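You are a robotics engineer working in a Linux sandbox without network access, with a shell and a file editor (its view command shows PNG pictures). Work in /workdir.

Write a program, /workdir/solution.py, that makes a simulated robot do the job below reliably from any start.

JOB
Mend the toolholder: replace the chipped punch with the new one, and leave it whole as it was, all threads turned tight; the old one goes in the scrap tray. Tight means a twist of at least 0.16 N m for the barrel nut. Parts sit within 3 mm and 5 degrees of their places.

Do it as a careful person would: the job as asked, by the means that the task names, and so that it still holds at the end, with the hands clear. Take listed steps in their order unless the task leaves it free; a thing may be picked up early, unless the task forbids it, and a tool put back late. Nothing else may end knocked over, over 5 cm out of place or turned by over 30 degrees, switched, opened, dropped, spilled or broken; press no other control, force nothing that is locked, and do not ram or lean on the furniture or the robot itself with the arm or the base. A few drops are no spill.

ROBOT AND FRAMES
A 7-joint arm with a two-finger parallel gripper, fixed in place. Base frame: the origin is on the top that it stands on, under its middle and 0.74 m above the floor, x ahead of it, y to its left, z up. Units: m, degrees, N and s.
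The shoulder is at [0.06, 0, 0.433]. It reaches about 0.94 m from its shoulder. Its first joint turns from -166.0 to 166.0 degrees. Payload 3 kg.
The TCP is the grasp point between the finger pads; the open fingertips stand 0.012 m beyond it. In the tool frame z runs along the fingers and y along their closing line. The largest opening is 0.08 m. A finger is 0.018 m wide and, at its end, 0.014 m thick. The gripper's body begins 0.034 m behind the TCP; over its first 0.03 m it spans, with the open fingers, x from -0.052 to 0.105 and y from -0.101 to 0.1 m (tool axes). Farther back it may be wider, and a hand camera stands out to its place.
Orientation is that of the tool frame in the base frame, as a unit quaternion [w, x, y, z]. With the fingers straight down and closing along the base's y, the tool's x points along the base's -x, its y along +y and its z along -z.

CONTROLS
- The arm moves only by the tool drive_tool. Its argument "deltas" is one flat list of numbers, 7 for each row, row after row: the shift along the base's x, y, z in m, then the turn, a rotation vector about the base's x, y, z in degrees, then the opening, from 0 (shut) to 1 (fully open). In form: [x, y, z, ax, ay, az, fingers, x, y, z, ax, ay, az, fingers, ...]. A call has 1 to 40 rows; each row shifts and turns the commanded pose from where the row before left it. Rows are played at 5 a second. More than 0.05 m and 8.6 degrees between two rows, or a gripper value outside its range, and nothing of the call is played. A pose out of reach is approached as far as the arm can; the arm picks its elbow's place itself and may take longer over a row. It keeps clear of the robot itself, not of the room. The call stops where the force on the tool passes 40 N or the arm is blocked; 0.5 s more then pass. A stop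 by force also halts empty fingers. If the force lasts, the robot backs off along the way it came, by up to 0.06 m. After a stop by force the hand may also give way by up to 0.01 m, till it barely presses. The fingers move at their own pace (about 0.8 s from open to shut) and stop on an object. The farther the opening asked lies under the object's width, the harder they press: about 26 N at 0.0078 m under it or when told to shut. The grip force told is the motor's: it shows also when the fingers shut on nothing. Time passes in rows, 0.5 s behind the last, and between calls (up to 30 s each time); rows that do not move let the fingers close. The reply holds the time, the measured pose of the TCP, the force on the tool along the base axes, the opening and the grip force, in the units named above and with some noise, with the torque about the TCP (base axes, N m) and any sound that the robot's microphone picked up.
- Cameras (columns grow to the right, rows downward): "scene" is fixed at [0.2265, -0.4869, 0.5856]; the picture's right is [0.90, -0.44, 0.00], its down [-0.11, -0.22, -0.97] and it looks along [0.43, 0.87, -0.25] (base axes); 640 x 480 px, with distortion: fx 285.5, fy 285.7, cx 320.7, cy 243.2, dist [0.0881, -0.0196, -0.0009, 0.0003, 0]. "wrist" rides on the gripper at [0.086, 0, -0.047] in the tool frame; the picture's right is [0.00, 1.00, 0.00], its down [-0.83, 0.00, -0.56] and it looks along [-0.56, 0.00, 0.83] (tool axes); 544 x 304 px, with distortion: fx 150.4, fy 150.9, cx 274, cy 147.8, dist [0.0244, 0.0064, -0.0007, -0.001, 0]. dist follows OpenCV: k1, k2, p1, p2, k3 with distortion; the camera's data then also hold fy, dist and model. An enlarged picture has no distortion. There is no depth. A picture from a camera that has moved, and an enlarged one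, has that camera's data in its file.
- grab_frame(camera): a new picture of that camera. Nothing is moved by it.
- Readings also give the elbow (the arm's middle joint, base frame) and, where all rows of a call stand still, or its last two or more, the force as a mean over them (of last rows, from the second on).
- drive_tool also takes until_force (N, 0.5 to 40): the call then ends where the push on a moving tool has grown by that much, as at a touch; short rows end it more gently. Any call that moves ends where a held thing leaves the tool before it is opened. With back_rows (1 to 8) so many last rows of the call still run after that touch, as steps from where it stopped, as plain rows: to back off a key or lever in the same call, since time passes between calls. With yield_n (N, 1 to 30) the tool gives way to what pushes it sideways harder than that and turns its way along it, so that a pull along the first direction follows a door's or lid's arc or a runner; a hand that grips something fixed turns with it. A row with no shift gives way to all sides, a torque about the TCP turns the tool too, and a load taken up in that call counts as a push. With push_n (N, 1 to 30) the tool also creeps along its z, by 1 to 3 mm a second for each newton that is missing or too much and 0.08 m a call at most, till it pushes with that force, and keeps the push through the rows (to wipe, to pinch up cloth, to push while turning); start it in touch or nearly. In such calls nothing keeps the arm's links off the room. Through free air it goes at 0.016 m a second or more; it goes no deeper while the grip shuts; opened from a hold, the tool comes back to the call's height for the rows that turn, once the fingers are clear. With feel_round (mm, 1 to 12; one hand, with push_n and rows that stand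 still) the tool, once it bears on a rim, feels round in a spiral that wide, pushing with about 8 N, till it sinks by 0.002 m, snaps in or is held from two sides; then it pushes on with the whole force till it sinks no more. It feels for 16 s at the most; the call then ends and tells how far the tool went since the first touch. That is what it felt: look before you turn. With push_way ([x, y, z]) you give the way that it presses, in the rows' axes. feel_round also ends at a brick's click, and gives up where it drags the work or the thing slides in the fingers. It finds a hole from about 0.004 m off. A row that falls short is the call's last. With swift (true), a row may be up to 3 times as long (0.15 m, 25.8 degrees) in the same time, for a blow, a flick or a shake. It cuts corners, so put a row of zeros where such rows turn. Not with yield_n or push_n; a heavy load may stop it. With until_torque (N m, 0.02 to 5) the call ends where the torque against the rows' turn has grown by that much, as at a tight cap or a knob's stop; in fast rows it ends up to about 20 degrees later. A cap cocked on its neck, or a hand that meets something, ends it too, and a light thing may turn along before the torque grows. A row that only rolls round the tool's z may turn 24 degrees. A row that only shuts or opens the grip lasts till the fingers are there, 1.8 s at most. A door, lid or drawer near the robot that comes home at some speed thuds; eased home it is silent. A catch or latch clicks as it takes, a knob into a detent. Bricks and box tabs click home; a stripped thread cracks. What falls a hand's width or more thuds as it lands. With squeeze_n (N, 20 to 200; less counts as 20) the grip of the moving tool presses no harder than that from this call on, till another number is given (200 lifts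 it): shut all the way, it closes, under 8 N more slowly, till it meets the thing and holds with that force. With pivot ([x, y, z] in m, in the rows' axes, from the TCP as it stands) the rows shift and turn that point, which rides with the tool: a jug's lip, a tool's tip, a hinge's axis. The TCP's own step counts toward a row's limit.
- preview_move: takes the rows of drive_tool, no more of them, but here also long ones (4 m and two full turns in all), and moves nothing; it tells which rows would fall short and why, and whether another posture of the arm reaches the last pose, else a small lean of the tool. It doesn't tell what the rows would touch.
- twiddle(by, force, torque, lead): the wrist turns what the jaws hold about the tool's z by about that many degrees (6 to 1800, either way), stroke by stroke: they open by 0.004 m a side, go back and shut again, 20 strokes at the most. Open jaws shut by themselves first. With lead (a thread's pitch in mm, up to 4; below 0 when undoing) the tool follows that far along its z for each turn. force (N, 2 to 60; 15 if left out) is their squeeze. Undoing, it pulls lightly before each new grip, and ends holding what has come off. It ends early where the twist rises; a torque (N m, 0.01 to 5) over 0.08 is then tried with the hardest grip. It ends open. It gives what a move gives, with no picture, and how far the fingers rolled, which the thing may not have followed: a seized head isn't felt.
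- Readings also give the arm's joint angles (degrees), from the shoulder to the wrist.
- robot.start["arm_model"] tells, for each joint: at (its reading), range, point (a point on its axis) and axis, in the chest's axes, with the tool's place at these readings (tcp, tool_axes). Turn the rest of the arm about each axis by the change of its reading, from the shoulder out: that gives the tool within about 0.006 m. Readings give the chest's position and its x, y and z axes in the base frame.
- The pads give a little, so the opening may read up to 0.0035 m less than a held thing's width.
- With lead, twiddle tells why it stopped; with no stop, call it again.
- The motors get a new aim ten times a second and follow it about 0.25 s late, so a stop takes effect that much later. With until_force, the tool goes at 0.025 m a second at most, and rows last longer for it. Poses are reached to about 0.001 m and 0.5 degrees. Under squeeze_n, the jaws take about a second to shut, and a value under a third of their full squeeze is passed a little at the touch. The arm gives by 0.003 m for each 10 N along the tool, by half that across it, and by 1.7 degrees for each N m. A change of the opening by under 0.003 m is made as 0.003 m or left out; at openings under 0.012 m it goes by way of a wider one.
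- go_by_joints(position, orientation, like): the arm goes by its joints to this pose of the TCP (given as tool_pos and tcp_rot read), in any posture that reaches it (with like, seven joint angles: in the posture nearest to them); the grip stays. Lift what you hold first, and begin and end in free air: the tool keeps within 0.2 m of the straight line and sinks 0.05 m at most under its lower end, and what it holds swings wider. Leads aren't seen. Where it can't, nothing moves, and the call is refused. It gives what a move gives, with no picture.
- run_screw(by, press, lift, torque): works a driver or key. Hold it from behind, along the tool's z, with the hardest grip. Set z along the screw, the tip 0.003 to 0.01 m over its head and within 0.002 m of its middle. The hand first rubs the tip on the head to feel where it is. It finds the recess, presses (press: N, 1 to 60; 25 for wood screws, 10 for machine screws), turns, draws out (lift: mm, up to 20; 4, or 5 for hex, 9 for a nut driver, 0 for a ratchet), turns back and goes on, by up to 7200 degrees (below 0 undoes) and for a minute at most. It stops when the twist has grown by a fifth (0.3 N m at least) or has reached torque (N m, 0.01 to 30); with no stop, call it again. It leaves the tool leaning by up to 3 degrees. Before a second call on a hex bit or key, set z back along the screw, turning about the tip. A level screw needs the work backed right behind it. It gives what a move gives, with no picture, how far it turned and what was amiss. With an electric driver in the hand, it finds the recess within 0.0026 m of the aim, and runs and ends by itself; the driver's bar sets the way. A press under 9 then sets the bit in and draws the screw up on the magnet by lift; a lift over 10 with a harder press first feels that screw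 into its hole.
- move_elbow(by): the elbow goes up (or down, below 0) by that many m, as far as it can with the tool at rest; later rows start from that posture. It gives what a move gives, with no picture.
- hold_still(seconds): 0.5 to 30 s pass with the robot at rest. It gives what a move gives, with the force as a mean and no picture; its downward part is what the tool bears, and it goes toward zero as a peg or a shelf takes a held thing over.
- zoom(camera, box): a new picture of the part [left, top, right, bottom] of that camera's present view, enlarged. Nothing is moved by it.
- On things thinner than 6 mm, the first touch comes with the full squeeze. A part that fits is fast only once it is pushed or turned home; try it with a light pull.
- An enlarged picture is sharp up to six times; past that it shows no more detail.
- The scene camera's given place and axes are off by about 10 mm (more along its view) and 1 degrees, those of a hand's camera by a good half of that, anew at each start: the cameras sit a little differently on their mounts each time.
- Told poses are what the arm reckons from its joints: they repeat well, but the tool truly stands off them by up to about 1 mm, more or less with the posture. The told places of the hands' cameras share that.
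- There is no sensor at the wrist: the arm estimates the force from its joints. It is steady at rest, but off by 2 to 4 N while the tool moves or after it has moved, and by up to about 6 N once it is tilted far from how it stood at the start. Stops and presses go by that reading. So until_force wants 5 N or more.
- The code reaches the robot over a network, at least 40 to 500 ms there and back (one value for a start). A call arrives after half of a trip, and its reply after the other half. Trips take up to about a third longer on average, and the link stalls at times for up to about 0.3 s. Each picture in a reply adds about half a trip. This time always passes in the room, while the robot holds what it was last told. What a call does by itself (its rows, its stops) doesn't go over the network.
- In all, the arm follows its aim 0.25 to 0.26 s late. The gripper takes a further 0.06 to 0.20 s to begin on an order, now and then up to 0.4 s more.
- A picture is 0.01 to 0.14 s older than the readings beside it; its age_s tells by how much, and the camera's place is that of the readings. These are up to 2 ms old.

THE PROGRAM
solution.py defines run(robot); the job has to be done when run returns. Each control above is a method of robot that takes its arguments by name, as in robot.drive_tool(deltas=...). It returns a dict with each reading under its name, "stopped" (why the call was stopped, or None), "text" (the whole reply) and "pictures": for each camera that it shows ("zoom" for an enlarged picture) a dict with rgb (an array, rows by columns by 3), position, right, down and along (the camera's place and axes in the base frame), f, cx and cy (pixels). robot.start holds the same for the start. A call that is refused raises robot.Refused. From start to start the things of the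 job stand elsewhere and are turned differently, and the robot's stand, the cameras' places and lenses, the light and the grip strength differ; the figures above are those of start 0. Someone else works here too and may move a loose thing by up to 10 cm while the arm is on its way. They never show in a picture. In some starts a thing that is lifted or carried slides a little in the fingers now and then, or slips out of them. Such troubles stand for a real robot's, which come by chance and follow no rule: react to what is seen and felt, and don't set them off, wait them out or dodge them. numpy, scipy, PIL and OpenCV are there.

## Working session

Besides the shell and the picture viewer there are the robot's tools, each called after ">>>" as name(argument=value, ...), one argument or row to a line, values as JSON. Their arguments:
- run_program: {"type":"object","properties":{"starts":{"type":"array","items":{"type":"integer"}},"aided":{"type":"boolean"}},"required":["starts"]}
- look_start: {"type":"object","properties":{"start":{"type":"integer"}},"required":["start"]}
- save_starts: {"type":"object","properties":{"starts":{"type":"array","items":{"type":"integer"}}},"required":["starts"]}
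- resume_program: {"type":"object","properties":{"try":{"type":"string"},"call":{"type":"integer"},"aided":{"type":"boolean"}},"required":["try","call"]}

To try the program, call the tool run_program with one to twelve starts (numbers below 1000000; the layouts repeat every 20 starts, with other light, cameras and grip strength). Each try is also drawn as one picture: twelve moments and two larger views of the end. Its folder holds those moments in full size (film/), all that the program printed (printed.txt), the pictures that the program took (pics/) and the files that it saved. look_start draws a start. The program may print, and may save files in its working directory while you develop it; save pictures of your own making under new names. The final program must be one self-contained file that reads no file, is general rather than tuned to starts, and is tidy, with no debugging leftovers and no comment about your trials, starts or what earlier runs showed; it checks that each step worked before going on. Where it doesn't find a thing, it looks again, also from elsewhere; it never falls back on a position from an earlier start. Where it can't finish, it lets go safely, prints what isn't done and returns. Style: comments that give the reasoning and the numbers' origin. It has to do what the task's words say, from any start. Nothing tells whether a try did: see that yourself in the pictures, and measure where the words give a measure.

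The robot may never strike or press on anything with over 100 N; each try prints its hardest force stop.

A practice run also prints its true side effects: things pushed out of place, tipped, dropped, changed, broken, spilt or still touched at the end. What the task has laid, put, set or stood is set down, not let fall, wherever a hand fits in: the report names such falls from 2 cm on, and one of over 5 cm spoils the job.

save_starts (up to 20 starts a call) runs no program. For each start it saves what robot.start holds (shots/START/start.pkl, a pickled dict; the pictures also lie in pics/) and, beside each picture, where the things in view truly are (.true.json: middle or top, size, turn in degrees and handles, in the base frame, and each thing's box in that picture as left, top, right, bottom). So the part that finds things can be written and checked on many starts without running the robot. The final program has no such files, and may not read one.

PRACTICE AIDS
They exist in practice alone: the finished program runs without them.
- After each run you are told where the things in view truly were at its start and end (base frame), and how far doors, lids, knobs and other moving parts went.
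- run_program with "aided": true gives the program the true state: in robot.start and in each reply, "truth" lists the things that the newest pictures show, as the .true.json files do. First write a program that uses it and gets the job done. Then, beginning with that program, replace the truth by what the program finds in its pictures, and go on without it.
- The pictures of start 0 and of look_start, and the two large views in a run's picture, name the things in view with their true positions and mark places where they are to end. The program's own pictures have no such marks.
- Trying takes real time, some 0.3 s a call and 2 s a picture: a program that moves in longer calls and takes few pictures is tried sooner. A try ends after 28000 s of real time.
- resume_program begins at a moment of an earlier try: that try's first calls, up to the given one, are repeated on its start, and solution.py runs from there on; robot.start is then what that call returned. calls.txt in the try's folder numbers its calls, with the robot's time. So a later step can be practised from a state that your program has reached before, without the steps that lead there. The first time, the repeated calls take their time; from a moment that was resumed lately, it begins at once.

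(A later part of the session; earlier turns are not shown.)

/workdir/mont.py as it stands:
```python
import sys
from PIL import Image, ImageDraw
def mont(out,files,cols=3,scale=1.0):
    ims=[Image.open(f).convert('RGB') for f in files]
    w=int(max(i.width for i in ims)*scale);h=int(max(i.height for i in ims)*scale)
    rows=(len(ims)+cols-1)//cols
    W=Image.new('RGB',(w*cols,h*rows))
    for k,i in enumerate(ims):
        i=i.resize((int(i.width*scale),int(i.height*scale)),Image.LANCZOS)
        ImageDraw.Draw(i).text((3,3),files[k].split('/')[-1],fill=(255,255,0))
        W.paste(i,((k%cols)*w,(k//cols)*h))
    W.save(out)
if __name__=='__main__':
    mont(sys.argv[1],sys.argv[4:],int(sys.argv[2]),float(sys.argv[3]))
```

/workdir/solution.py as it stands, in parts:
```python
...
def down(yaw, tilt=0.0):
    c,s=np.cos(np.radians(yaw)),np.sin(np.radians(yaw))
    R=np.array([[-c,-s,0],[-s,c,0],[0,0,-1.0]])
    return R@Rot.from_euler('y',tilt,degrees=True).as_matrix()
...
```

>>> run_program(
  starts=[0],
  aided=true,
)

```text
start 0: the program ran to its end; ended at 37 s after 34 calls; force stops 0; side effects: none; picture: runs/006_start0/film.png
truly, at the start (base frame, m): new punch middle [0.196, 0.582, 0.05], turned 56.0 degrees; stripper nose middle [0.148, 0.481, 0.088], turned 45.0 degrees; barrel nut middle [0.148, 0.481, 0.06], turned 45.0 degrees; unit scrap top [0.294, 0.514, 0.004], turned 35.0 degrees; scrap tray middle [0.294, 0.514, 0.014], turned 35.0 degrees
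truly, at the end (base frame, m): new punch middle [0.196, 0.582, 0.05], turned 56.0 degrees; stripper nose middle [0.148, 0.481, 0.088], turned 45.0 degrees; barrel nut middle [0.148, 0.481, 0.06], turned 45.0 degrees; chipped punch middle [0.148, 0.481, 0.071], turned 45.0 degrees; unit scrap top [0.294, 0.514, 0.004], turned 35.0 degrees; punch block middle [0.21, 0.602, 0.011], turned 56.0 degrees; scrap tray middle [0.294, 0.514, 0.014], turned 35.0 degrees; leaflet middle [0.035, 0.758, 0.133], turned 45.0 degrees
3  -0.05 -0.06] [0.8 0.  0.4] 18.1 [51.3, 11.2, 20.0, 131.1, 69.5, 38.8, 58.2]
(0, 0, -0.04) [ 0.1 -0.1  0.4] [ 0.28 -0.2   0.06] [1.3 0.2 0.6] 19.0 [51.2, 16.5, 20.5, 130.3, 73.1, 36.0, 52.4]
(0, 0, 0) [ 0.1 -0.4  0.2] [ 0.14 -0.14 -0.  ] [1.1 0.3 1. ] 19.9 [51.2, 16.4, 20.5, 130.4, 73.0, 36.0, 52.5]
(0.0005, 0, 0) [-0.1  0.4  0.3] [ 0.14 -0.14 -0.  ] [ 0.5 -0.2  0.2] 21.0 [51.2, 16.6, 20.5, 130.2, 72.8, 36.0, 52.6]
(0.0005, 0, 0) [ 0.5 -0.1  0.4] [ 0.2  -0.01 -0.02] [ 1.4 -0.5  1.1] 21.9 [51.2, 16.6, 20.4, 130.2, 72.8, 36.1, 52.5]
(0.0005, 0, 0) [-0.1  0.   0.5] [ 0.2  -0.01 -0.02] [ 1.4 -0.5  1.2] 22.7 [51.2, 16.6, 20.4, 130.2, 72.8, 36.1, 52.6]
(-0.0005, 0, 0) [ 0.5 -0.1  0.5] [ 0.2  -0.01 -0.02] [ 1.3 -0.4  1.2] 23.7 [51.2, 16.6, 20.4, 130.2, 72.8, 36.1, 52.6]
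(-0.0005, 0, 0) [0.2 0.3 0.4] [ 0.14 -0.14 -0.  ] [1.  0.2 0.8] 24.6 [51.2, 16.6, 20.5, 130.2, 72.9, 36.0, 52.6]
(-0.0005, 0, 0) [0.7 0.3 0.3] [ 0.18 -0.05  0.02] [1.  0.2 0.7] 25.4 [51.2, 16.6, 20.5, 130.2, 72.9, 36.0, 52.6]
(0, 0.0005, 0) [ 0.7 -0.2  0.3] [ 0.18 -0.05  0.02] [1.  0.2 0.8] 26.4 [51.2, 16.6, 20.5, 130.2, 72.8, 36.0, 52.6]
(0, 0.0005, 0) [-0.3 -0.1  0.4] [ 0.14 -0.14 -0.  ] [ 1.3 -0.3  1.3] 27.3 [51.3, 16.6, 20.6, 130.2, 72.9, 35.9, 52.6]
(0, -0.0005, 0) [-0.3  0.3  0.4] [ 0.18 -0.05  0.02] [ 1.3 -0.3  1.4] 28.2 [51.3, 16.6, 20.6, 130.2, 72.9, 35.9, 52.6]
(0, -0.0005, 0) [0.5 0.2 0.2] [ 0.18 -0.05  0.02] [ 0.1 -0.8  0.8] 29.1 [51.2, 16.6, 20.5, 130.2, 72.8, 36.0, 52.6]
(0, 0, -0.04) [-0.3  0.3  0.6] [ 0.34 -0.06  0.03] [-0.6  0.1  2.2] 29.9 [51.0, 22.4, 21.1, 128.6, 76.3, 33.5, 46.7]
(0, 0, -0.01) [0.3 0.2 0.4] [ 0.2  -0.01 -0.02] [ 0.7 -0.9  0.3] 30.8 [51.0, 23.9, 21.1, 128.1, 77.0, 32.8, 45.4]
(0, 0, -0.002) [0.1 0.3 0.3] [ 0.2  -0.01 -0.02] [ 0.2 -0.5  2. ] 31.7 [51.0, 24.2, 21.1, 128.1, 77.2, 32.7, 45.1]
(0, 0, 0.002) [0.  0.  0.1] [ 0.2  -0.01 -0.02] [-0.3 -0.9  0.6] 32.6 [51.0, 23.8, 21.1, 128.2, 77.0, 32.8, 45.4]
(0.04, 0, 0) [ 0.2 -0.5 -0.3] [ 0.05 -0.1   0.04] [0.6 0.1 0.1] 33.5 [48.8, 25.3, 18.6, 125.5, 71.9, 36.0, 46.9]
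(0, 0, 0) [ 0.3 -0.2 -0.2] [ 0.14 -0.14 -0.  ] [ 0.1 -0.6 -1.1] 34.4 [48.8, 25.3, 18.7, 125.6, 72.1, 35.9, 46.8]
(-0.04, 0, 0) [ 0.3 -0.6  0.3] [ 0.24 -0.18 -0.04] [0.1 0.  0.7] 35.3 [50.5, 23.8, 21.7, 128.3, 77.1, 32.5, 45.3]
(0, 0.04, 0) [ 0.  -0.   0.3] [ 0.05 -0.1   0.04] [ 0.8 -1.4  0.9] 36.2 [52.9, 28.4, 21.2, 121.3, 72.6, 31.6, 50.8]
(0, -0.04, 0) [0.5 0.1 0.5] [ 0.32 -0.17 -0.22] [-0.2  0.3  1.3] 37.1 [49.9, 24.0, 22.3, 128.2, 77.0, 32.3, 45.1]
```

```bash
cd /workdir; d=$(ls -d runs/* | tail -1); cat $d/printed.txt; ls $d; python3 mont.py /tmp/a.png 3 1 $d/pics/*zoom.png
```

```text
 t 5.8 p [ 0.45  -0.1    0.535] yaw -30.0 z [ 0.002 -0.007 -1.   ] F [ 0.1 -0.3  0.6] M [0.07 0.01 0.03] gap 0.0801 0.0 stop None
[13.9, -31.4, -22.6, 131.6, -12.2, 78.0, 26.9]
 t 9.5 p [ 0.45  -0.099  0.535] yaw 60.2 z [-0.001  0.002 -1.   ] F [-0.1  0.3  0.6] M [-0.09 -0.2  -0.25] gap 0.0801 0.1 stop None
 t 13.5 p [ 0.45  -0.101  0.536] yaw -30.7 z [-0.751  0.435 -0.497] F [0.6 0.6 1.4] M [ 0.05  0.05 -0.08] gap 0.0801 0.1 stop None
[ 50.391  11.191  20.868 131.145  69.134  38.82   58.581] 3.666431999795766e-16 42.85470536815646
clock: 17.2
tool_pos: [0.1797, 0.5505, 0.2997]
tcp_rot: [-0.353, 0.354, 0.853, 0.148]
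wrist_force: [0.8, 0.0, 0.3]
moment: [0.2, 0.0, -0.14]
finger_gap: 0.0801
grip_force: 0.0
joint angles: [51.4, 11.2, 20.0, 131.2, 69.6, 38.7, 58.2]
elbow: [0.1239, 0.125, 0.728]
chest position: [-0.0001, -0.0, 0.4329]
chest axes: [[1.0, 0.0001, 0.0], [-0.0001, 1.0, 0.0], [0.0, 0.0, 1.0]]
rot err [-0.121  0.087  0.138]
(0, 0, 0) [ 0.   0.5 -0.1] [ 0.3  -0.05 -0.06] [0.8 0.  0.4] 18.1 [51.3, 11.2, 20.0, 131.1, 69.5, 38.8, 58.2]
(0, 0, -0.04) [ 0.1 -0.1  0.4] [ 0.28 -0.2   0.06] [1.3 0.2 0.6] 19.0 [51.2, 16.5, 20.5, 130.3, 73.1, 36.0, 52.4]
(0, 0, 0) [ 0.1 -0.4  0.2] [ 0.14 -0.14 -0.  ] [1.1 0.3 1. ] 19.9 [51.2, 16.4, 20.5, 130.4, 73.0, 36.0, 52.5]
(0.0005, 0, 0) [-0.1  0.4  0.3] [ 0.14 -0.14 -0.  ] [ 0.5 -0.2  0.2] 21.0 [51.2, 16.6, 20.5, 130.2, 72.8, 36.0, 52.6]
(0.0005, 0, 0) [ 0.5 -0.1  0.4] [ 0.2  -0.01 -0.02] [ 1.4 -0.5  1.1] 21.9 [51.2, 16.6, 20.4, 130.2, 72.8, 36.1, 52.5]
(0.0005, 0, 0) [-0.1  0.   0.5] [ 0.2  -0.01 -0.02] [ 1.4 -0.5  1.2] 22.7 [51.2, 16.6, 20.4, 130.2, 72.8, 36.1, 52.6]
(-0.0005, 0, 0) [ 0.5 -0.1  0.5] [ 0.2  -0.01 -0.02] [ 1.3 -0.4  1.2] 23.7 [51.2, 16.6, 20.4, 130.2, 72.8, 36.1, 52.6]
(-0.0005, 0, 0) [0.2 0.3 0.4] [ 0.14 -0.14 -0.  ] [1.  0.2 0.8] 24.6 [51.2, 16.6, 20.5, 130.2, 72.9, 36.0, 52.6]
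(-0.0005, 0, 0) [0.7 0.3 0.3] [ 0.18 -0.05  0.02] [1.  0.2 0.7] 25.4 [51.2, 16.6, 20.5, 130.2, 72.9, 36.0, 52.6]
(0, 0.0005, 0) [ 0.7 -0.2  0.3] [ 0.18 -0.05  0.02] [1.  0.2 0.8] 26.4 [51.2, 16.6, 20.5, 130.2, 72.8, 36.0, 52.6]
(0, 0.0005, 0) [-0.3 -0.1  0.4] [ 0.14 -0.14 -0.  ] [ 1.3 -0.3  1.3] 27.3 [51.3, 16.6, 20.6, 130.2, 72.9, 35.9, 52.6]
(0, -0.0005, 0) [-0.3  0.3  0.4] [ 0.18 -0.05  0.02] [ 1.3 -0.3  1.4] 28.2 [51.3, 16.6, 20.6, 130.2, 72.9, 35.9, 52.6]
(0, -0.0005, 0) [0.5 0.2 0.2] [ 0.18 -0.05  0.02] [ 0.1 -0.8  0.8] 29.1 [51.2, 16.6, 20.5, 130.2, 72.8, 36.0, 52.6]
(0, 0, -0.04) [-0.3  0.3  0.6] [ 0.34 -0.06  0.03] [-0.6  0.1  2.2] 29.9 [51.0, 22.4, 21.1, 128.6, 76.3, 33.5, 46.7]
(0, 0, -0.01) [0.3 0.2 0.4] [ 0.2  -0.01 -0.02] [ 0.7 -0.9  0.3] 30.8 [51.0, 23.9, 21.1, 128.1, 77.0, 32.8, 45.4]
(0, 0, -0.002) [0.1 0.3 0.3] [ 0.2  -0.01 -0.02] [ 0.2 -0.5  2. ] 31.7 [51.0, 24.2, 21.1, 128.1, 77.2, 32.7, 45.1]
(0, 0, 0.002) [0.  0.  0.1] [ 0.2  -0.01 -0.02] [-0.3 -0.9  0.6] 32.6 [51.0, 23.8, 21.1, 128.2, 77.0, 32.8, 45.4]
(0.04, 0, 0) [ 0.2 -0.5 -0.3] [ 0.05 -0.1   0.04] [0.6 0.1 0.1] 33.5 [48.8, 25.3, 18.6, 125.5, 71.9, 36.0, 46.9]
(0, 0, 0) [ 0.3 -0.2 -0.2] [ 0.14 -0.14 -0.  ] [ 0.1 -0.6 -1.1] 34.4 [48.8, 25.3, 18.7, 125.6, 72.1, 35.9, 46.8]
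(-0.04, 0, 0) [ 0.3 -0.6  0.3] [ 0.24 -0.18 -0.04] [0.1 0.  0.7] 35.3 [50.5, 23.8, 21.7, 128.3, 77.1, 32.5, 45.3]
(0, 0.04, 0) [ 0.  -0.   0.3] [ 0.05 -0.1   0.04] [ 0.8 -1.4  0.9] 36.2 [52.9, 28.4, 21.2, 121.3, 72.6, 31.6, 50.8]
(0, -0.04, 0) [0.5 0.1 0.5] [ 0.32 -0.17 -0.22] [-0.2  0.3  1.3] 37.1 [49.9, 24.0, 22.3, 128.2, 77.0, 32.3, 45.1]
calls.txt
film
film.png
pics
poses.pkl
printed.txt
solution.py
```

View /tmp/a.png

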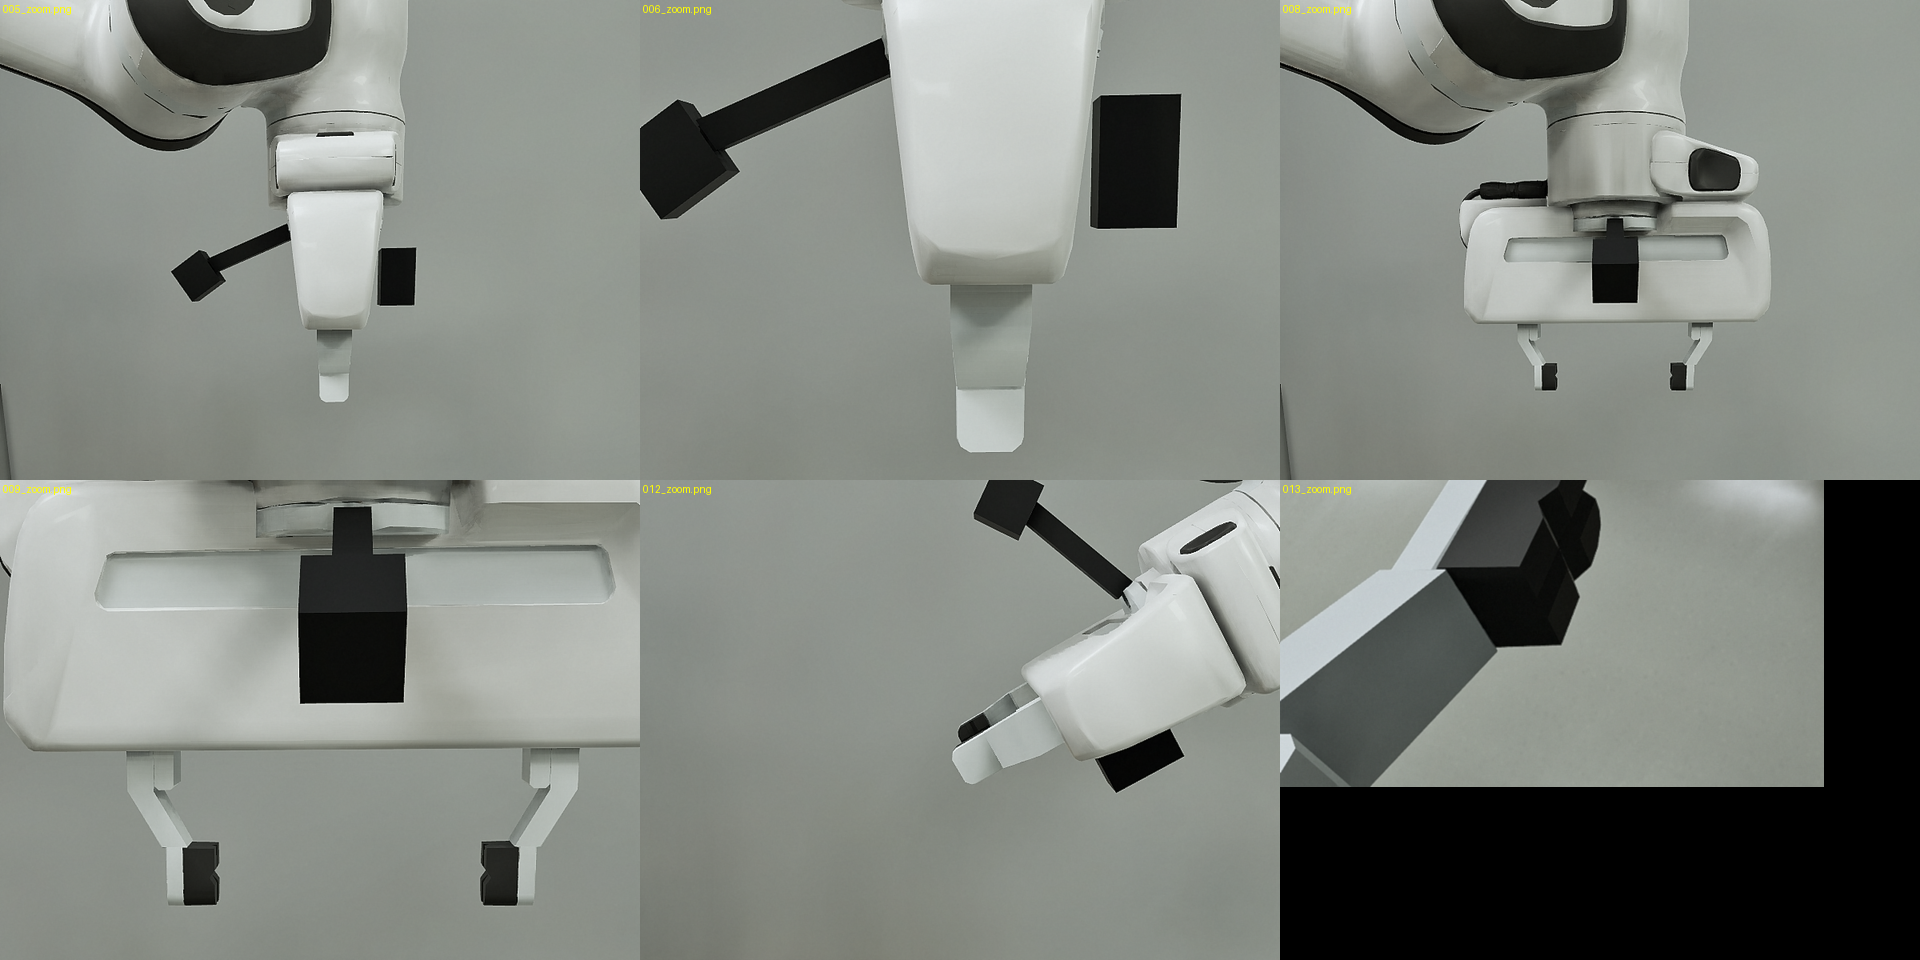

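```bash
cd /workdir
cat > dev/a_core.py <<'E'
import numpy as np
import cv2
from scipy import ndimage, optimize
from scipy.spatial.transform import Rotation

MM = 0.001
UP = np.array([0.0, 0.0, 1.0])
FULL_GAP = 0.08


class Trouble(Exception):
    """A step did not work out and its retries are used up."""


def unit(v):
    return v / np.linalg.norm(v, axis=-1, keepdims=True)


def heading(degrees):
    return np.array([np.cos(np.radians(degrees)), np.sin(np.radians(degrees)), 0.0])


def bearing(v):
    return float(np.degrees(np.arctan2(v[1], v[0])))


def wrap(degrees):
    return (degrees + 180.0) % 360.0 - 180.0


def at_height(p, z):
    return np.array([p[0], p[1], z])


def attitude(yaw, tilt=0.0):
    """Tool axes. The hand camera looks towards `yaw`; a positive tilt, about the
    closing line, raises the camera's side and points the fingers to yaw + 180."""
    ahead, s, c = heading(yaw), np.sin(np.radians(tilt)), np.cos(np.radians(tilt))
    return np.column_stack([-c * ahead + s * UP, heading(yaw + 90), -s * ahead - c * UP])


# ---------------------------------------------------------------- kinematics and room

class Kinematics:
    """The arm as robot.start["arm_model"] describes it."""

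    def __init__(self, start):
        model, chest = start["arm_model"], np.array(start["chest position"])
        self.at = np.array(model["at"])
        self.low, self.high = np.array(model["range"]).T
        self.points = np.array(model["point"]) + chest
        self.axes = unit(np.array(model["axis"]))
        self.tcp = np.array(model["tcp"]) + chest
        self.tool = np.array(model["tool_axes"]).T
        self.shoulder = self.points[1]

    def forward(self, q):
        turns = Rotation.from_rotvec(self.axes * np.radians(q - self.at)[:, None]).as_matrix()
        R, t, points, axes = np.eye(3), np.zeros(3), [], []
        for turn, point, axis in zip(turns, self.points, self.axes):
            points.append(R @ point + t)
            axes.append(R @ axis)
            t, R = t + R @ (point - turn @ point), R @ turn
        return R @ self.tcp + t, R @ self.tool, np.array(points), np.array(axes)

    def solve(self, p, R, q, rounds=25):
        """Joint angles near q for a pose, and how many degrees they keep from the
        limits (negative if the pose is out of reach)."""
        middle, half = (self.high + self.low) / 2, (self.high - self.low) / 2
        for k in range(rounds):
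            p1, R1, points, axes = self.forward(q)
            miss = np.r_[p - p1, 0.3 * Rotation.from_matrix(R @ R1.T).as_rotvec()]
            if k and np.linalg.norm(miss) < 0.5 * MM:
                return q, float(np.min(half - np.abs(q - middle)))
            J = np.r_[np.cross(axes, p1 - points).T, 0.3 * axes.T]
            inverse = J.T @ np.linalg.inv(J @ J.T + 1e-4 * np.eye(6))
            away = -((q - middle) / half) ** 7 * (k < rounds - 6)
            step = inverse @ miss + (np.eye(7) - inverse @ J) @ away
            q = np.clip(q + np.degrees(step * min(1.0, 0.4 / np.abs(step).max())), self.low, self.high)
        return q, -1.0

    def azimuth(self, p):
        return bearing(p - self.shoulder)

    def posture(self, p, yaw, tilt):
        """The usual elbow-up posture for a pose, reached from the hand pointing down."""
        az = self.azimuth(p)
        q = np.array([az, 40.0, 0.0, 110.0, 0.0, 35.0, 0.0])
        for share in (0.0, 0.35, 0.7, 1.0):
            q, margin = self.solve(p, attitude(az + share * (yaw - az), share * tilt), q)
        return q, margin


def hand_boxes(gap):
    """The hand as boxes (middle, half size) in tool axes: the stated measures, with the
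    body split into palm, side box and camera as the scene camera shows them."""
    g = gap / 2
    spans = [(-0.009, 0.009, g, g + 0.014, -0.006, 0.012), (-0.009, 0.009, -g - 0.014, -g, -0.006, 0.012),
             (-0.011, 0.011, g + 0.008, g + 0.027, -0.034, -0.006), (-0.011, 0.011, -g - 0.027, -g - 0.008, -0.034, -0.006),
             (-0.020, 0.020, -0.102, 0.102, -0.055, -0.034), (-0.030, 0.030, -0.104, 0.104, -0.145, -0.055),
             (-0.056, -0.028, -0.025, 0.025, -0.090, -0.046), (0.070, 0.096, -0.016, 0.016, -0.072, -0.034),
             (0.090, 0.106, -0.016, 0.016, -0.072, -0.044), (0.025, 0.080, -0.008, 0.008, -0.105, -0.060),
             (-0.048, 0.048, -0.048, 0.048, -0.310, -0.105)]
    spans = np.array(spans).reshape(-1, 3, 2)
    return spans.mean(2), (spans[:, :, 1] - spans[:, :, 0]) / 2


CORNERS = np.array([[x, y, z] for x in (-1, 1) for y in (-1, 1) for z in (-1, 1)], float)


def box_points(middle, yaw, length, width, heights):
    """Points on a level rectangle's outline, 8 mm apart, at these heights."""
    u, v = heading(yaw), heading(yaw + 90)
    ring = [a * u + b * v for a in np.linspace(-length / 2, length / 2, int(length / 0.008) + 2) for b in (-width / 2, width / 2)]
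    ring += [a * u + b * v for b in np.linspace(-width / 2, width / 2, int(width / 0.008) + 2) for a in (-length / 2, length / 2)]
    return np.array([at_height(middle + r, z) for r in ring for z in heights])


def rod_points(foot, axis, radius, length):
    side = unit(np.cross(axis, [0.6, 0.8, 0.01]))
    other = np.cross(axis, side)
    return np.array([foot + h * axis + radius * (np.cos(a) * side + np.sin(a) * other)
                     for h in np.linspace(0, length, int(length / 0.01) + 2) for a in np.arange(12) * np.pi / 6])


class Room:
    """What stands on the bench, each thing as points on its surface."""

    def __init__(self, kinematics):
        self.kinematics = kinematics
        self.things = {}

    def points(self, skip=()):
        return np.vstack([np.full((1, 3), 9.0)] + [v for k, v in self.things.items() if k not in skip])

    def clearance(self, p, R, gap, skip=(), q=None):
        """Least distance from the hand (with q also the forearm) to the things and the bench."""
        middles, halves = hand_boxes(gap)
        points = self.points(skip)
        local = (points[np.linalg.norm(points - p, axis=1) < 0.4] - p) @ R
        least = 0.1
        if len(local):
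            outside = np.abs(local[:, None] - middles) - halves
            least = min(least, np.min(np.linalg.norm(np.maximum(outside, 0), axis=2) + np.minimum(outside.max(2), 0)))
        # The bench's height is known better than the things' places: 8 mm less will do.
        least = min(least, np.min(((middles[:, None] + halves[:, None] * CORNERS) @ R[2])[2:]) + p[2] + 0.008)
        if q is not None:
            joints = self.kinematics.forward(q)[2]
            for share in np.linspace(0, 1, 5):
                link = joints[3] + share * (joints[4] - joints[3])
                least = min(least, np.linalg.norm(points - link, axis=1).min() - 0.08, link[2] - 0.08)
        return float(least)


# ---------------------------------------------------------------- moving

class Hand:
    """Moves the tool. Rows add to the commanded pose, so that pose is kept track of here:
    aiming from it leaves only the arm's own half millimetre of scatter."""

    def __init__(self, robot):
        self.robot = robot
        self.kinematics = Kinematics(robot.start)
        self.room = Room(self.kinematics)
        self.read(robot.start)
        self.aim, self.aim_R = self.p.copy(), self.R.copy()
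        self.opening = self.gap
        az = self.kinematics.azimuth(self.p)
        self.yaw = az - self.q[6] + wrap(bearing(self.R[:, 1]) - 90 - az + self.q[6])
        self.tilt = float(np.degrees(np.arctan2(self.R[2, 0], -self.R[2, 2])))

    def read(self, reply):
        w, x, y, z = reply["tcp_rot"]
        self.reply = reply
        self.p, self.R = np.array(reply["tool_pos"]), Rotation.from_quat([x, y, z, w]).as_matrix()
        self.gap, self.q = reply["finger_gap"], np.array(reply["joint angles"])
        self.force, self.moment = np.array(reply["wrist_force"]), np.array(reply["moment"])
        self.stopped = reply["stopped"]

    def play(self, poses, **options):
        """Runs through poses (place, yaw, tilt, opening), one a row. False if it was stopped."""
        for first in range(0, len(poses), 40):
            batch = poses[first:first + 40]
            rows, p, R = [], self.aim, self.aim_R
            for p1, yaw, tilt, opening in batch:
                R1 = attitude(yaw, tilt)
                rows += [*(p1 - p), *Rotation.from_matrix(R1 @ R.T).as_rotvec(degrees=True), opening / FULL_GAP]
                p, R = p1, R1
            self.read(self.robot.drive_tool(deltas=[float(v) for v in rows], **options))
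            self.opening = batch[-1][3]
            if self.stopped:
                self.catch_up([(self.aim, self.yaw, self.tilt, 0)] + batch)
                return False
            self.aim, self.aim_R, self.yaw, self.tilt = p, R, batch[-1][1], batch[-1][2]
        return True

    def catch_up(self, poses):
        """After a stop the commanded pose lies on the rows' line, as far as the tool got."""
        table = np.array([[*p, yaw, tilt] for p, yaw, tilt, _ in poses])
        fine = np.arange(0, len(table) - 1 + 1e-9, 0.02)
        table = np.column_stack([np.interp(fine, np.arange(len(table)), column) for column in table.T])
        yaw, tilt = bearing(self.R[:, 1]) - 90, np.degrees(np.arctan2(self.R[2, 0], -self.R[2, 2]))
        miss = np.column_stack([table[:, :3] - self.p, wrap(table[:, 3] - yaw) * MM, (table[:, 4] - tilt) * MM])
        k = int(np.argmin(np.linalg.norm(miss, axis=1)))
        self.aim, self.yaw, self.tilt = table[k, :3], table[k, 3], table[k, 4]
        self.aim_R = attitude(self.yaw, self.tilt)
        if np.linalg.norm(miss[k]) > 3 * MM:
            self.aim, self.aim_R = self.p.copy(), self.R.copy()

    def leg(self, start, end, step=0.035, opening=None):
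        """Rows for a straight leg between (place, yaw, tilt) poses, easing in and out."""
        a, b = np.r_[start[0], start[1:]], np.r_[end[0], end[1:]]
        need = max(np.linalg.norm((b - a)[:3]) / step, np.hypot(*(b - a)[3:]) / 8.0)
        speeds = np.ones(int(np.ceil(need))) if need <= 2 else np.r_[0.35, 0.7, np.ones(int(np.ceil(need - 2))), 0.7, 0.35]
        shares = np.cumsum(speeds) / speeds.sum() if len(speeds) else [1.0]
        opening = self.opening if opening is None else opening
        return [(v[:3], v[3], v[4], opening) for v in (a + s * (b - a) for s in shares)]

    def pose(self):
        return self.aim, self.yaw, self.tilt

    def move(self, p=None, yaw=None, tilt=None, opening=None, step=0.035, **options):
        end = (self.aim if p is None else p, self.yaw if yaw is None else yaw, self.tilt if tilt is None else tilt)
        return self.play(self.leg(self.pose(), end, step, opening), **options)

    def fingers(self, opening, **options):
        return self.play([(*self.pose(), opening)], **options)

    def route_margin(self, stops, gap):
        """Least clearance along a route, or -1 where the joints would not follow it."""
        q, least = self.q, 0.1
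        for start, end in zip(stops, stops[1:]):
            for p, yaw, tilt, _ in self.leg(start, end)[::2] + [(*end, 0)]:
                R = attitude(yaw, tilt)
                q, margin = self.kinematics.solve(p, R, q)
                if margin < 2:
                    return -1.0
                least = min(least, self.room.clearance(p, R, gap, q=q))
        return least

    def travel(self, p, yaw, tilt, height, opening=None):
        """Straight up to the height, across while turning, and straight down to the pose.
        Where that comes too near something, the turn is made higher or nearer the robot."""
        height = max(height, p[2])
        start, end = (at_height(self.aim, max(height, self.aim[2])), self.yaw, self.tilt), (at_height(p, height), yaw, tilt)
        gap = self.gap if opening is None else opening
        middle = (start[0] + end[0]) / 2
        vias = [middle, start[0], end[0], at_height(middle, 0.30), at_height(middle, 0.38)]
        vias.insert(3, middle - 0.1 * heading(self.kinematics.azimuth(middle)) + 0.05 * UP)
        routes = [[start, end]] + [[start, (v, *start[1:]), (v, *end[1:]), end] for v in vias]
        best, chosen = -2.0, None
        for route in routes:
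            margin = self.route_margin(route, gap)
            if margin > best + 0.003:
                best, chosen = margin, route
            if margin > 0.02:
                break
        if best < 0.003:
            raise Trouble("no free way for the hand")
        stops = [self.pose()] + chosen + [(p, yaw, tilt)]
        rows = []
        for k, (a, b) in enumerate(zip(stops, stops[1:])):
            if np.linalg.norm(a[0] - b[0]) > 1e-5 or a[1:] != b[1:] or k == len(stops) - 2:
                rows += self.leg(a, b, opening=opening if k else None)
        if not self.play(rows):
            raise Trouble("the arm was stopped on its way: " + str(self.stopped))

    def best_attitude(self, places, tilts, gap, skip=(), liked=None, yaws=None):
        """The (yaw, tilt) that leaves most room at all these places of the TCP (a list, or a
        function of yaw and tilt), is well within the joints' reach and near the liked yaw.
        Returns (clearance, yaw, tilt), or None."""
        options = []
        for rank, tilt in enumerate(tilts):
            for turn in (np.arange(0, 360, 10) if yaws is None else yaws):
                spots = places(turn, tilt) if callable(places) else places
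                room = min(self.room.clearance(p, attitude(turn, tilt), gap, skip) for p in spots)
                # The last joint's range is centred 45 degrees from the arm's azimuth.
                az = self.kinematics.azimuth(spots[0])
                yaw = az + 45 + wrap(turn - az - 45)
                for yaw in (yaw, yaw - 360):
                    if yaw > az - 160 and room > 0.002:
                        off = abs(yaw - (az + 45 if liked is None else liked))
                        options.append((min(room, 0.025) - 4e-5 * off - 0.004 * rank, room, yaw, tilt, spots))
        for _, room, yaw, tilt, spots in sorted(options, key=lambda o: -o[0]):
            for p in spots:
                q, margin = self.kinematics.posture(p, yaw, tilt)
                if margin < 12 or self.room.clearance(p, attitude(yaw, tilt), gap, skip, q) < min(room, 0.015) - 1e-6:
                    break
            else:
                return room, float(yaw), tilt
        return None
E
cat > dev/e4.py <<'E'
import pickle
np.set_printoptions(precision=4, suppress=True, linewidth=200)
MOUNT_P=np.array([0.086,0,-0.047]); MOUNT_R=np.array([[0,1,0],[-0.8264,0,-0.5631],[-0.5631,0,0.8264]]).T
def run(robot):
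    h=Hand(robot); T={}; shots=[]
    def upd(r):
        for t in r.get('truth') or []: T[t['name']]=t
    upd(robot.start)
    def C(n): return np.array(T[n]['centre'])
    def show(tag): print(tag,'t',h.reply['clock'],'err',(h.p-h.aim)*1000,'p',h.p,'F',h.force,'M',h.moment,'gap',h.gap,'q',h.q.round(),h.stopped or '', h.reply.get('sound',''))
    def tell(*ns):
        for n in ns: print('     ',n,T[n]['centre'],T[n]['yaw'],T[n].get('tilt'),T[n].get('foot_top_z'))
    def snap(tag,P=None,rad=0.03):
        if P is None:
            r=robot.grab_frame(camera='wrist'); pic=r['pictures']['wrist']
        else:
            d=((P-h.p)@h.R-MOUNT_P)@MOUNT_R; u=274+150.4*d[0]/d[2]; v=148+150.4*d[1]/d[2]; hh=max(26,150.4*rad*np.linalg.norm(d)/d[2]**2)
            r=robot.zoom(camera='wrist',box=[int(max(0,u-hh*1.78)),int(max(0,v-hh)),int(min(543,u+hh*1.78)),int(min(303,v+hh))]); pic=r['pictures']['zoom']
        upd(r); shots.append(dict(tag=tag,pic=pic,p=h.p,R=h.R,gap=h.gap,truth=dict(T),yaw=h.yaw,tilt=h.tilt))
    try:
        H=at_height(C('barrel nut'),0); by=T['barrel nut']['yaw']; Y=by+90
        h.travel(at_height(H,0.40)-0.1*heading(Y),Y,0,0.40); show('survey'); snap('survey')
        L=T['leaflet']; lc=np.array(L['centre']); n=heading(L['yaw']+90); n*=np.sign(n@(lc-H))
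        h.room.things['leaflet']=np.array([at_height(lc,z)+n*(-0.0965+z*0.4)+heading(L['yaw'])*a for a in np.linspace(-.21,.21,29) for z in np.linspace(0,.265,19)])
        N=at_height(C('new punch'),0); TR=at_height(C('scrap tray'),0); ty=T['scrap tray']['yaw']
        h.room.things['new']=rod_points(N+0.01*UP,UP,0.006,0.08)
        h.room.things['block']=box_points(N+0.024*heading(T['new punch']['yaw']),T['new punch']['yaw'],0.11,0.056,[0.022])
        h.room.things['tray']=box_points(TR,ty,0.14,0.085,[0.028])
        h.room.things['base']=np.r_[box_points(H,by,0.1,0.06,[0.018]),rod_points(H,UP,0.02,0.039)]
        h.room.things['punch']=rod_points(H+0.031*UP,UP,0.006,0.08)
        for k,(dy,z,off) in enumerate([(0,0.20,0),(-70,0.135,0),(0,0.135,0),(70,0.135,0)]):
            h.travel(H+z*UP,Y+dy,0,z); snap('cal%d'%k,H+0.06*UP,0.06); snap('calz%d'%k,H+0.09*UP,0.026)
        # nut
        z=0.082; h.move(yaw=Y-60,opening=0.056); h.move(H+z*UP,step=0.015); show('at nut')
        h.fingers(0.0); show('grip')
        for k in range(8):
            h.move(yaw=h.yaw+0.7); show('break')
        turned=5.6
        for s in range(16):
            y0=h.yaw; rows=[]
            for y in np.linspace(y0,Y+60,7)[1:]:
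                rows.append((H+(z+0.002*(turned+y-y0)/360)*UP,y,0,0))
            turned+=Y+60-y0
            h.play(rows); show('stroke %d'%turned)
            if turned>1150:
                p0=h.aim
                if h.move(p0+0.006*UP,step=0.002,until_force=8): show('off'); break
                show('pull'); h.move(p0)
            p0=h.aim
            h.play([(p0,h.yaw,0,0.052)]+[(p0,y,0,0.052) for y in np.linspace(Y+60,Y-60,7)[1:]]+[(p0,Y-60,0,0.052),(p0,Y-60,0,0.0)]); show(' back')
        h.move(H+0.18*UP,step=0.008); show('lifted'); snap('nut lifted'); tell('barrel nut')
        u=heading(by); v=heading(Y)
        spots={'barrel nut':H-0.26*u+0.03*v,'stripper nose':H-0.13*u+0.09*v,'stripper spring':H-0.13*u+0.03*v,'punch collar':H-0.14*u-0.04*v}
        def put(name,zt,gap,yaw,tilt,rad):
            S=spots[name]
            h.travel(S+(zt+0.03)*UP,yaw,tilt,0.14+zt); snap(name+' held',h.p-(zt/2)*UP,rad)
            h.move(S+(zt+0.004)*UP,step=0.01); h.move(S+(zt-0.004)*UP,step=0.001,until_force=5); show('down '+name)
            h.fingers(gap); h.move(S+0.10*UP,opening=gap); snap(name+' parked'); snap(name+' parkedz',S+zt/2*UP,rad+0.005); tell(name)
        put('barrel nut',0.051,0.06,Y,0,0.042)
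        h.room.things['nut']=rod_points(spots['barrel nut'],UP,0.021,0.057)
        h.travel(H+0.135*UP,Y,0,0.135); snap('stack',H+0.07*UP,0.05)
        h.move(H+0.095*UP,step=0.015,opening=0.04); h.fingers(0); show('nose'); h.move(H+0.15*UP,step=0.008); snap('nose over',H+0.125*UP,0.035)
        put('stripper nose',0.018,0.04,Y,0,0.024)
        h.travel(H+0.135*UP,Y,0,0.135); snap('stack2',H+0.07*UP,0.05)
        h.move(H+0.080*UP,step=0.015,opening=0.04); h.fingers(0); show('spring'); h.move(H+0.15*UP,step=0.008); snap('spring over',H+0.125*UP,0.035)
        put('stripper spring',0.027,0.04,Y,0,0.026)
        room,yaw,tilt=h.best_attitude([H+0.054*UP,H+0.14*UP],[45],0.045,skip=('base','punch'),liked=Y-180); print(room,yaw,tilt)
        h.travel(H+0.14*UP,yaw,tilt,0.16,opening=0.045); snap('stack3'); snap('stack3z',H+0.07*UP,0.04); show('tilted')
        h.move(H+0.054*UP,step=0.008,until_force=8); show('at collar'); snap('at collar')
        h.fingers(0); show('collar'); h.move(H+0.135*UP,step=0.008); snap('collar over',H+0.125*UP,0.025); tell('punch collar','chipped punch')
        put('punch collar',0.015,0.045,yaw,tilt,0.024)
        h.travel(H+0.135*UP,Y,0,0.135); snap('bare',H+0.07*UP,0.05)
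        h.travel(N+0.125*UP,Y,0,0.135); snap('new'); snap('newz',N+0.05*UP,0.05)
        h.travel(H+0.135*UP,Y,0,0.135)
    finally:
        pickle.dump(shots,open('shots.pkl','wb'))
E
cat dev/a_core.py dev/e4.py > solution.py
```

```text
(no output)
```

>>> run_program(
  starts=[2],
  aided=true,
)

```text
start 2: the program crashed; ended at 6 s after 2 calls; force stops 0; side effects: none; picture: runs/007_start2/film.png
truly, at the start (base frame, m): new punch middle [0.294, 0.747, 0.05], turned 47.0 degrees; stripper nose middle [0.184, 0.587, 0.088], turned 45.0 degrees; barrel nut middle [0.184, 0.587, 0.06], turned 45.0 degrees; chipped punch middle [0.184, 0.587, 0.071], turned 45.0 degrees; unit scrap top [0.378, 0.601, 0.004], turned 33.0 degrees; scrap tray middle [0.378, 0.601, 0.014], turned 33.0 degrees
truly, at the end (base frame, m): new punch middle [0.294, 0.747, 0.05], turned 47.0 degrees; stripper nose middle [0.184, 0.587, 0.088], turned 45.0 degrees; barrel nut middle [0.184, 0.587, 0.06], turned 45.0 degrees; chipped punch middle [0.184, 0.587, 0.071], turned 45.0 degrees; unit scrap top [0.378, 0.601, 0.004], turned 33.0 degrees; scrap tray middle [0.378, 0.601, 0.014], turned 33.0 degrees
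survey t 5.6 err [-0.0107  0.6107 -0.6   ] p [0.2547 0.5169 0.3994] F [0.5 0.3 0.1] M [ 0.06  0.07 -0.05] gap 0.0799 q [ 66.   3.   3. 120.  -0.  57. -66.]  
Traceback (most recent call last):
  File "solution.py", line 314, in run
    L=T['leaflet']; lc=np.array(L['centre']); n=heading(L['yaw']+90); n*=np.sign(n@(lc-H))
      ~^^^^^^^^^^^
KeyError: 'leaflet'
```

```bash
cd /workdir; d=$(ls -d runs/* | tail -1); cat $d/printed.txt | cut -c1-230
```

```text
survey t 5.6 err [-0.0107  0.6107 -0.6   ] p [0.2547 0.5169 0.3994] F [0.5 0.3 0.1] M [ 0.06  0.07 -0.05] gap 0.0799 q [ 66.   3.   3. 120.  -0.  57. -66.]  
Traceback (most recent call last):
  File "solution.py", line 314, in run
    L=T['leaflet']; lc=np.array(L['centre']); n=heading(L['yaw']+90); n*=np.sign(n@(lc-H))
      ~^^^^^^^^^^^
KeyError: 'leaflet'
```

```bash
cd /workdir; python3 mont.py /tmp/a.png 4 0.85 $(for s in $(seq 0 19); do echo shots/$s/pics/000_wrist.png; done)
```

```text
(no output)
```

View /tmp/a.png

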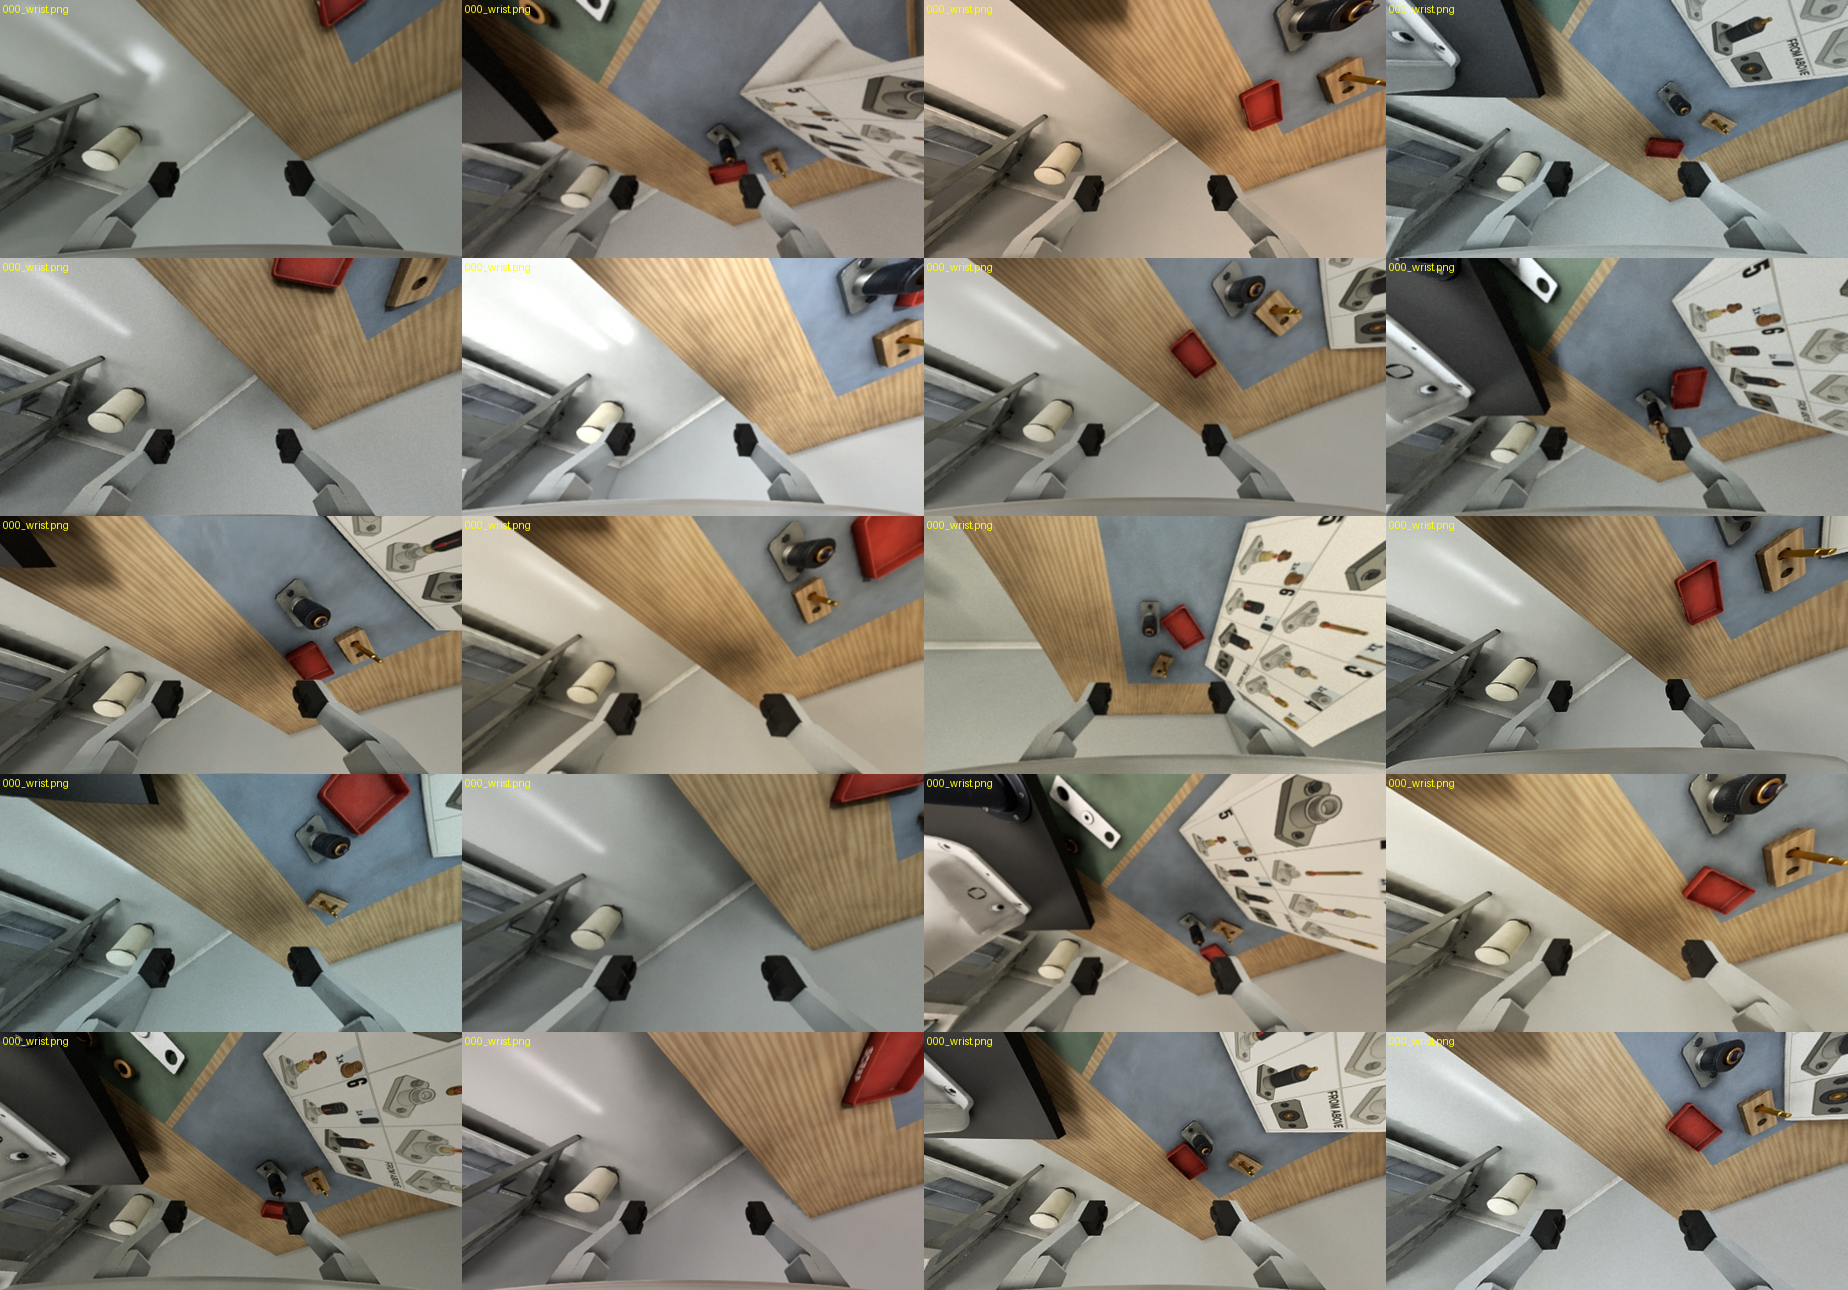

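```bash
cd /workdir; cat > /tmp/t.py <<'E'
import pickle,numpy as np,cv2
from scipy import ndimage
from PIL import Image
H=np.zeros((300,300)); outs=[]
for s in range(20):
    im=pickle.load(open(f'shots/{s}/start.pkl','rb'))['pictures']['wrist']['rgb'].astype(np.float32)
    L=np.log(cv2.GaussianBlur(im,(0,0),1.0)+4)
    low=L[225:].reshape(-1,3); low=low[(low.max(1)<np.log(245))&(low.min(1)>np.log(50))]
    w=np.median(low-low[:,1:2],axis=0)
    L=L-w
    a=L[...,0]-L[...,1]; b=L[...,2]-L[...,1]
    h,_,_=np.histogram2d(b.ravel(),a.ravel(),bins=300,range=[[-1.2,0.6],[-0.5,1.3]]); H+=h
    m=(b-a>0.12)&(b>0.04)
    print(s,np.exp(w).round(2),'mat',np.median(a[m]).round(2),np.median(b[m]).round(2),np.exp(np.median(L[...,1][m])).round(), 'wall',np.exp(np.median(low[:,1])).round())
    o=np.exp(L).clip(0,255).astype(np.uint8); o[m]=(0,0,255); o[a>0.55]=(255,0,0); outs.append(o)
Image.fromarray(np.vstack([np.hstack(outs[i*4:i*4+4]) for i in range(5)])).resize((1400,980)).save('/tmp/a.png')
Image.fromarray((np.log1p(H)/np.log1p(H).max()*255).astype(np.uint8)).resize((600,600)).save('/tmp/b.png')
E
python3 /tmp/t.py
```

```text
0 [0.96 1.   0.95] mat -0.08 0.11 96.0 wall 132.0
1 [1.04 1.   0.95] mat -0.07 0.1 111.0 wall 144.0
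2 [1.09 1.   0.89] mat -0.07 0.1 129.0 wall 162.0
3 [0.93 1.   1.  ] mat -0.09 0.11 128.0 wall 171.0
4 [0.97 1.   0.98] mat -0.08 0.1 112.0 wall 155.0
5 [0.98 1.   0.99] mat -0.08 0.11 165.0 wall 182.0
6 [1.   1.   0.95] mat -0.07 0.1 121.0 wall 139.0
7 [0.98 1.   0.95] mat -0.07 0.1 119.0 wall 142.0
8 [1.   1.   0.94] mat -0.08 0.11 130.0 wall 146.0
9 [1.05 1.   0.89] mat -0.06 0.09 129.0 wall 168.0
10 [1.01 1.   0.91] mat -0.09 0.11 136.0 wall 163.0
11 [0.99 1.   0.95] mat -0.08 0.11 118.0 wall 136.0
12 [0.89 1.   0.99] mat -0.08 0.1 129.0 wall 162.0
13 [0.96 1.   0.97] mat -0.08 0.11 104.0 wall 142.0
14 [1.05 1.   0.9 ] mat -0.07 0.1 93.0 wall 153.0
15 [1.02 1.   0.91] mat -0.06 0.08 146.0 wall 177.0
16 [1.   1.   0.92] mat -0.08 0.11 91.0 wall 121.0
17 [1.03 1.   0.98] mat -0.07 0.11 114.0 wall 137.0
18 [1.01 1.   0.94] mat -0.07 0.1 124.0 wall 163.0
19 [0.97 1.   0.99] mat -0.07 0.1 133.0 wall 179.0
```

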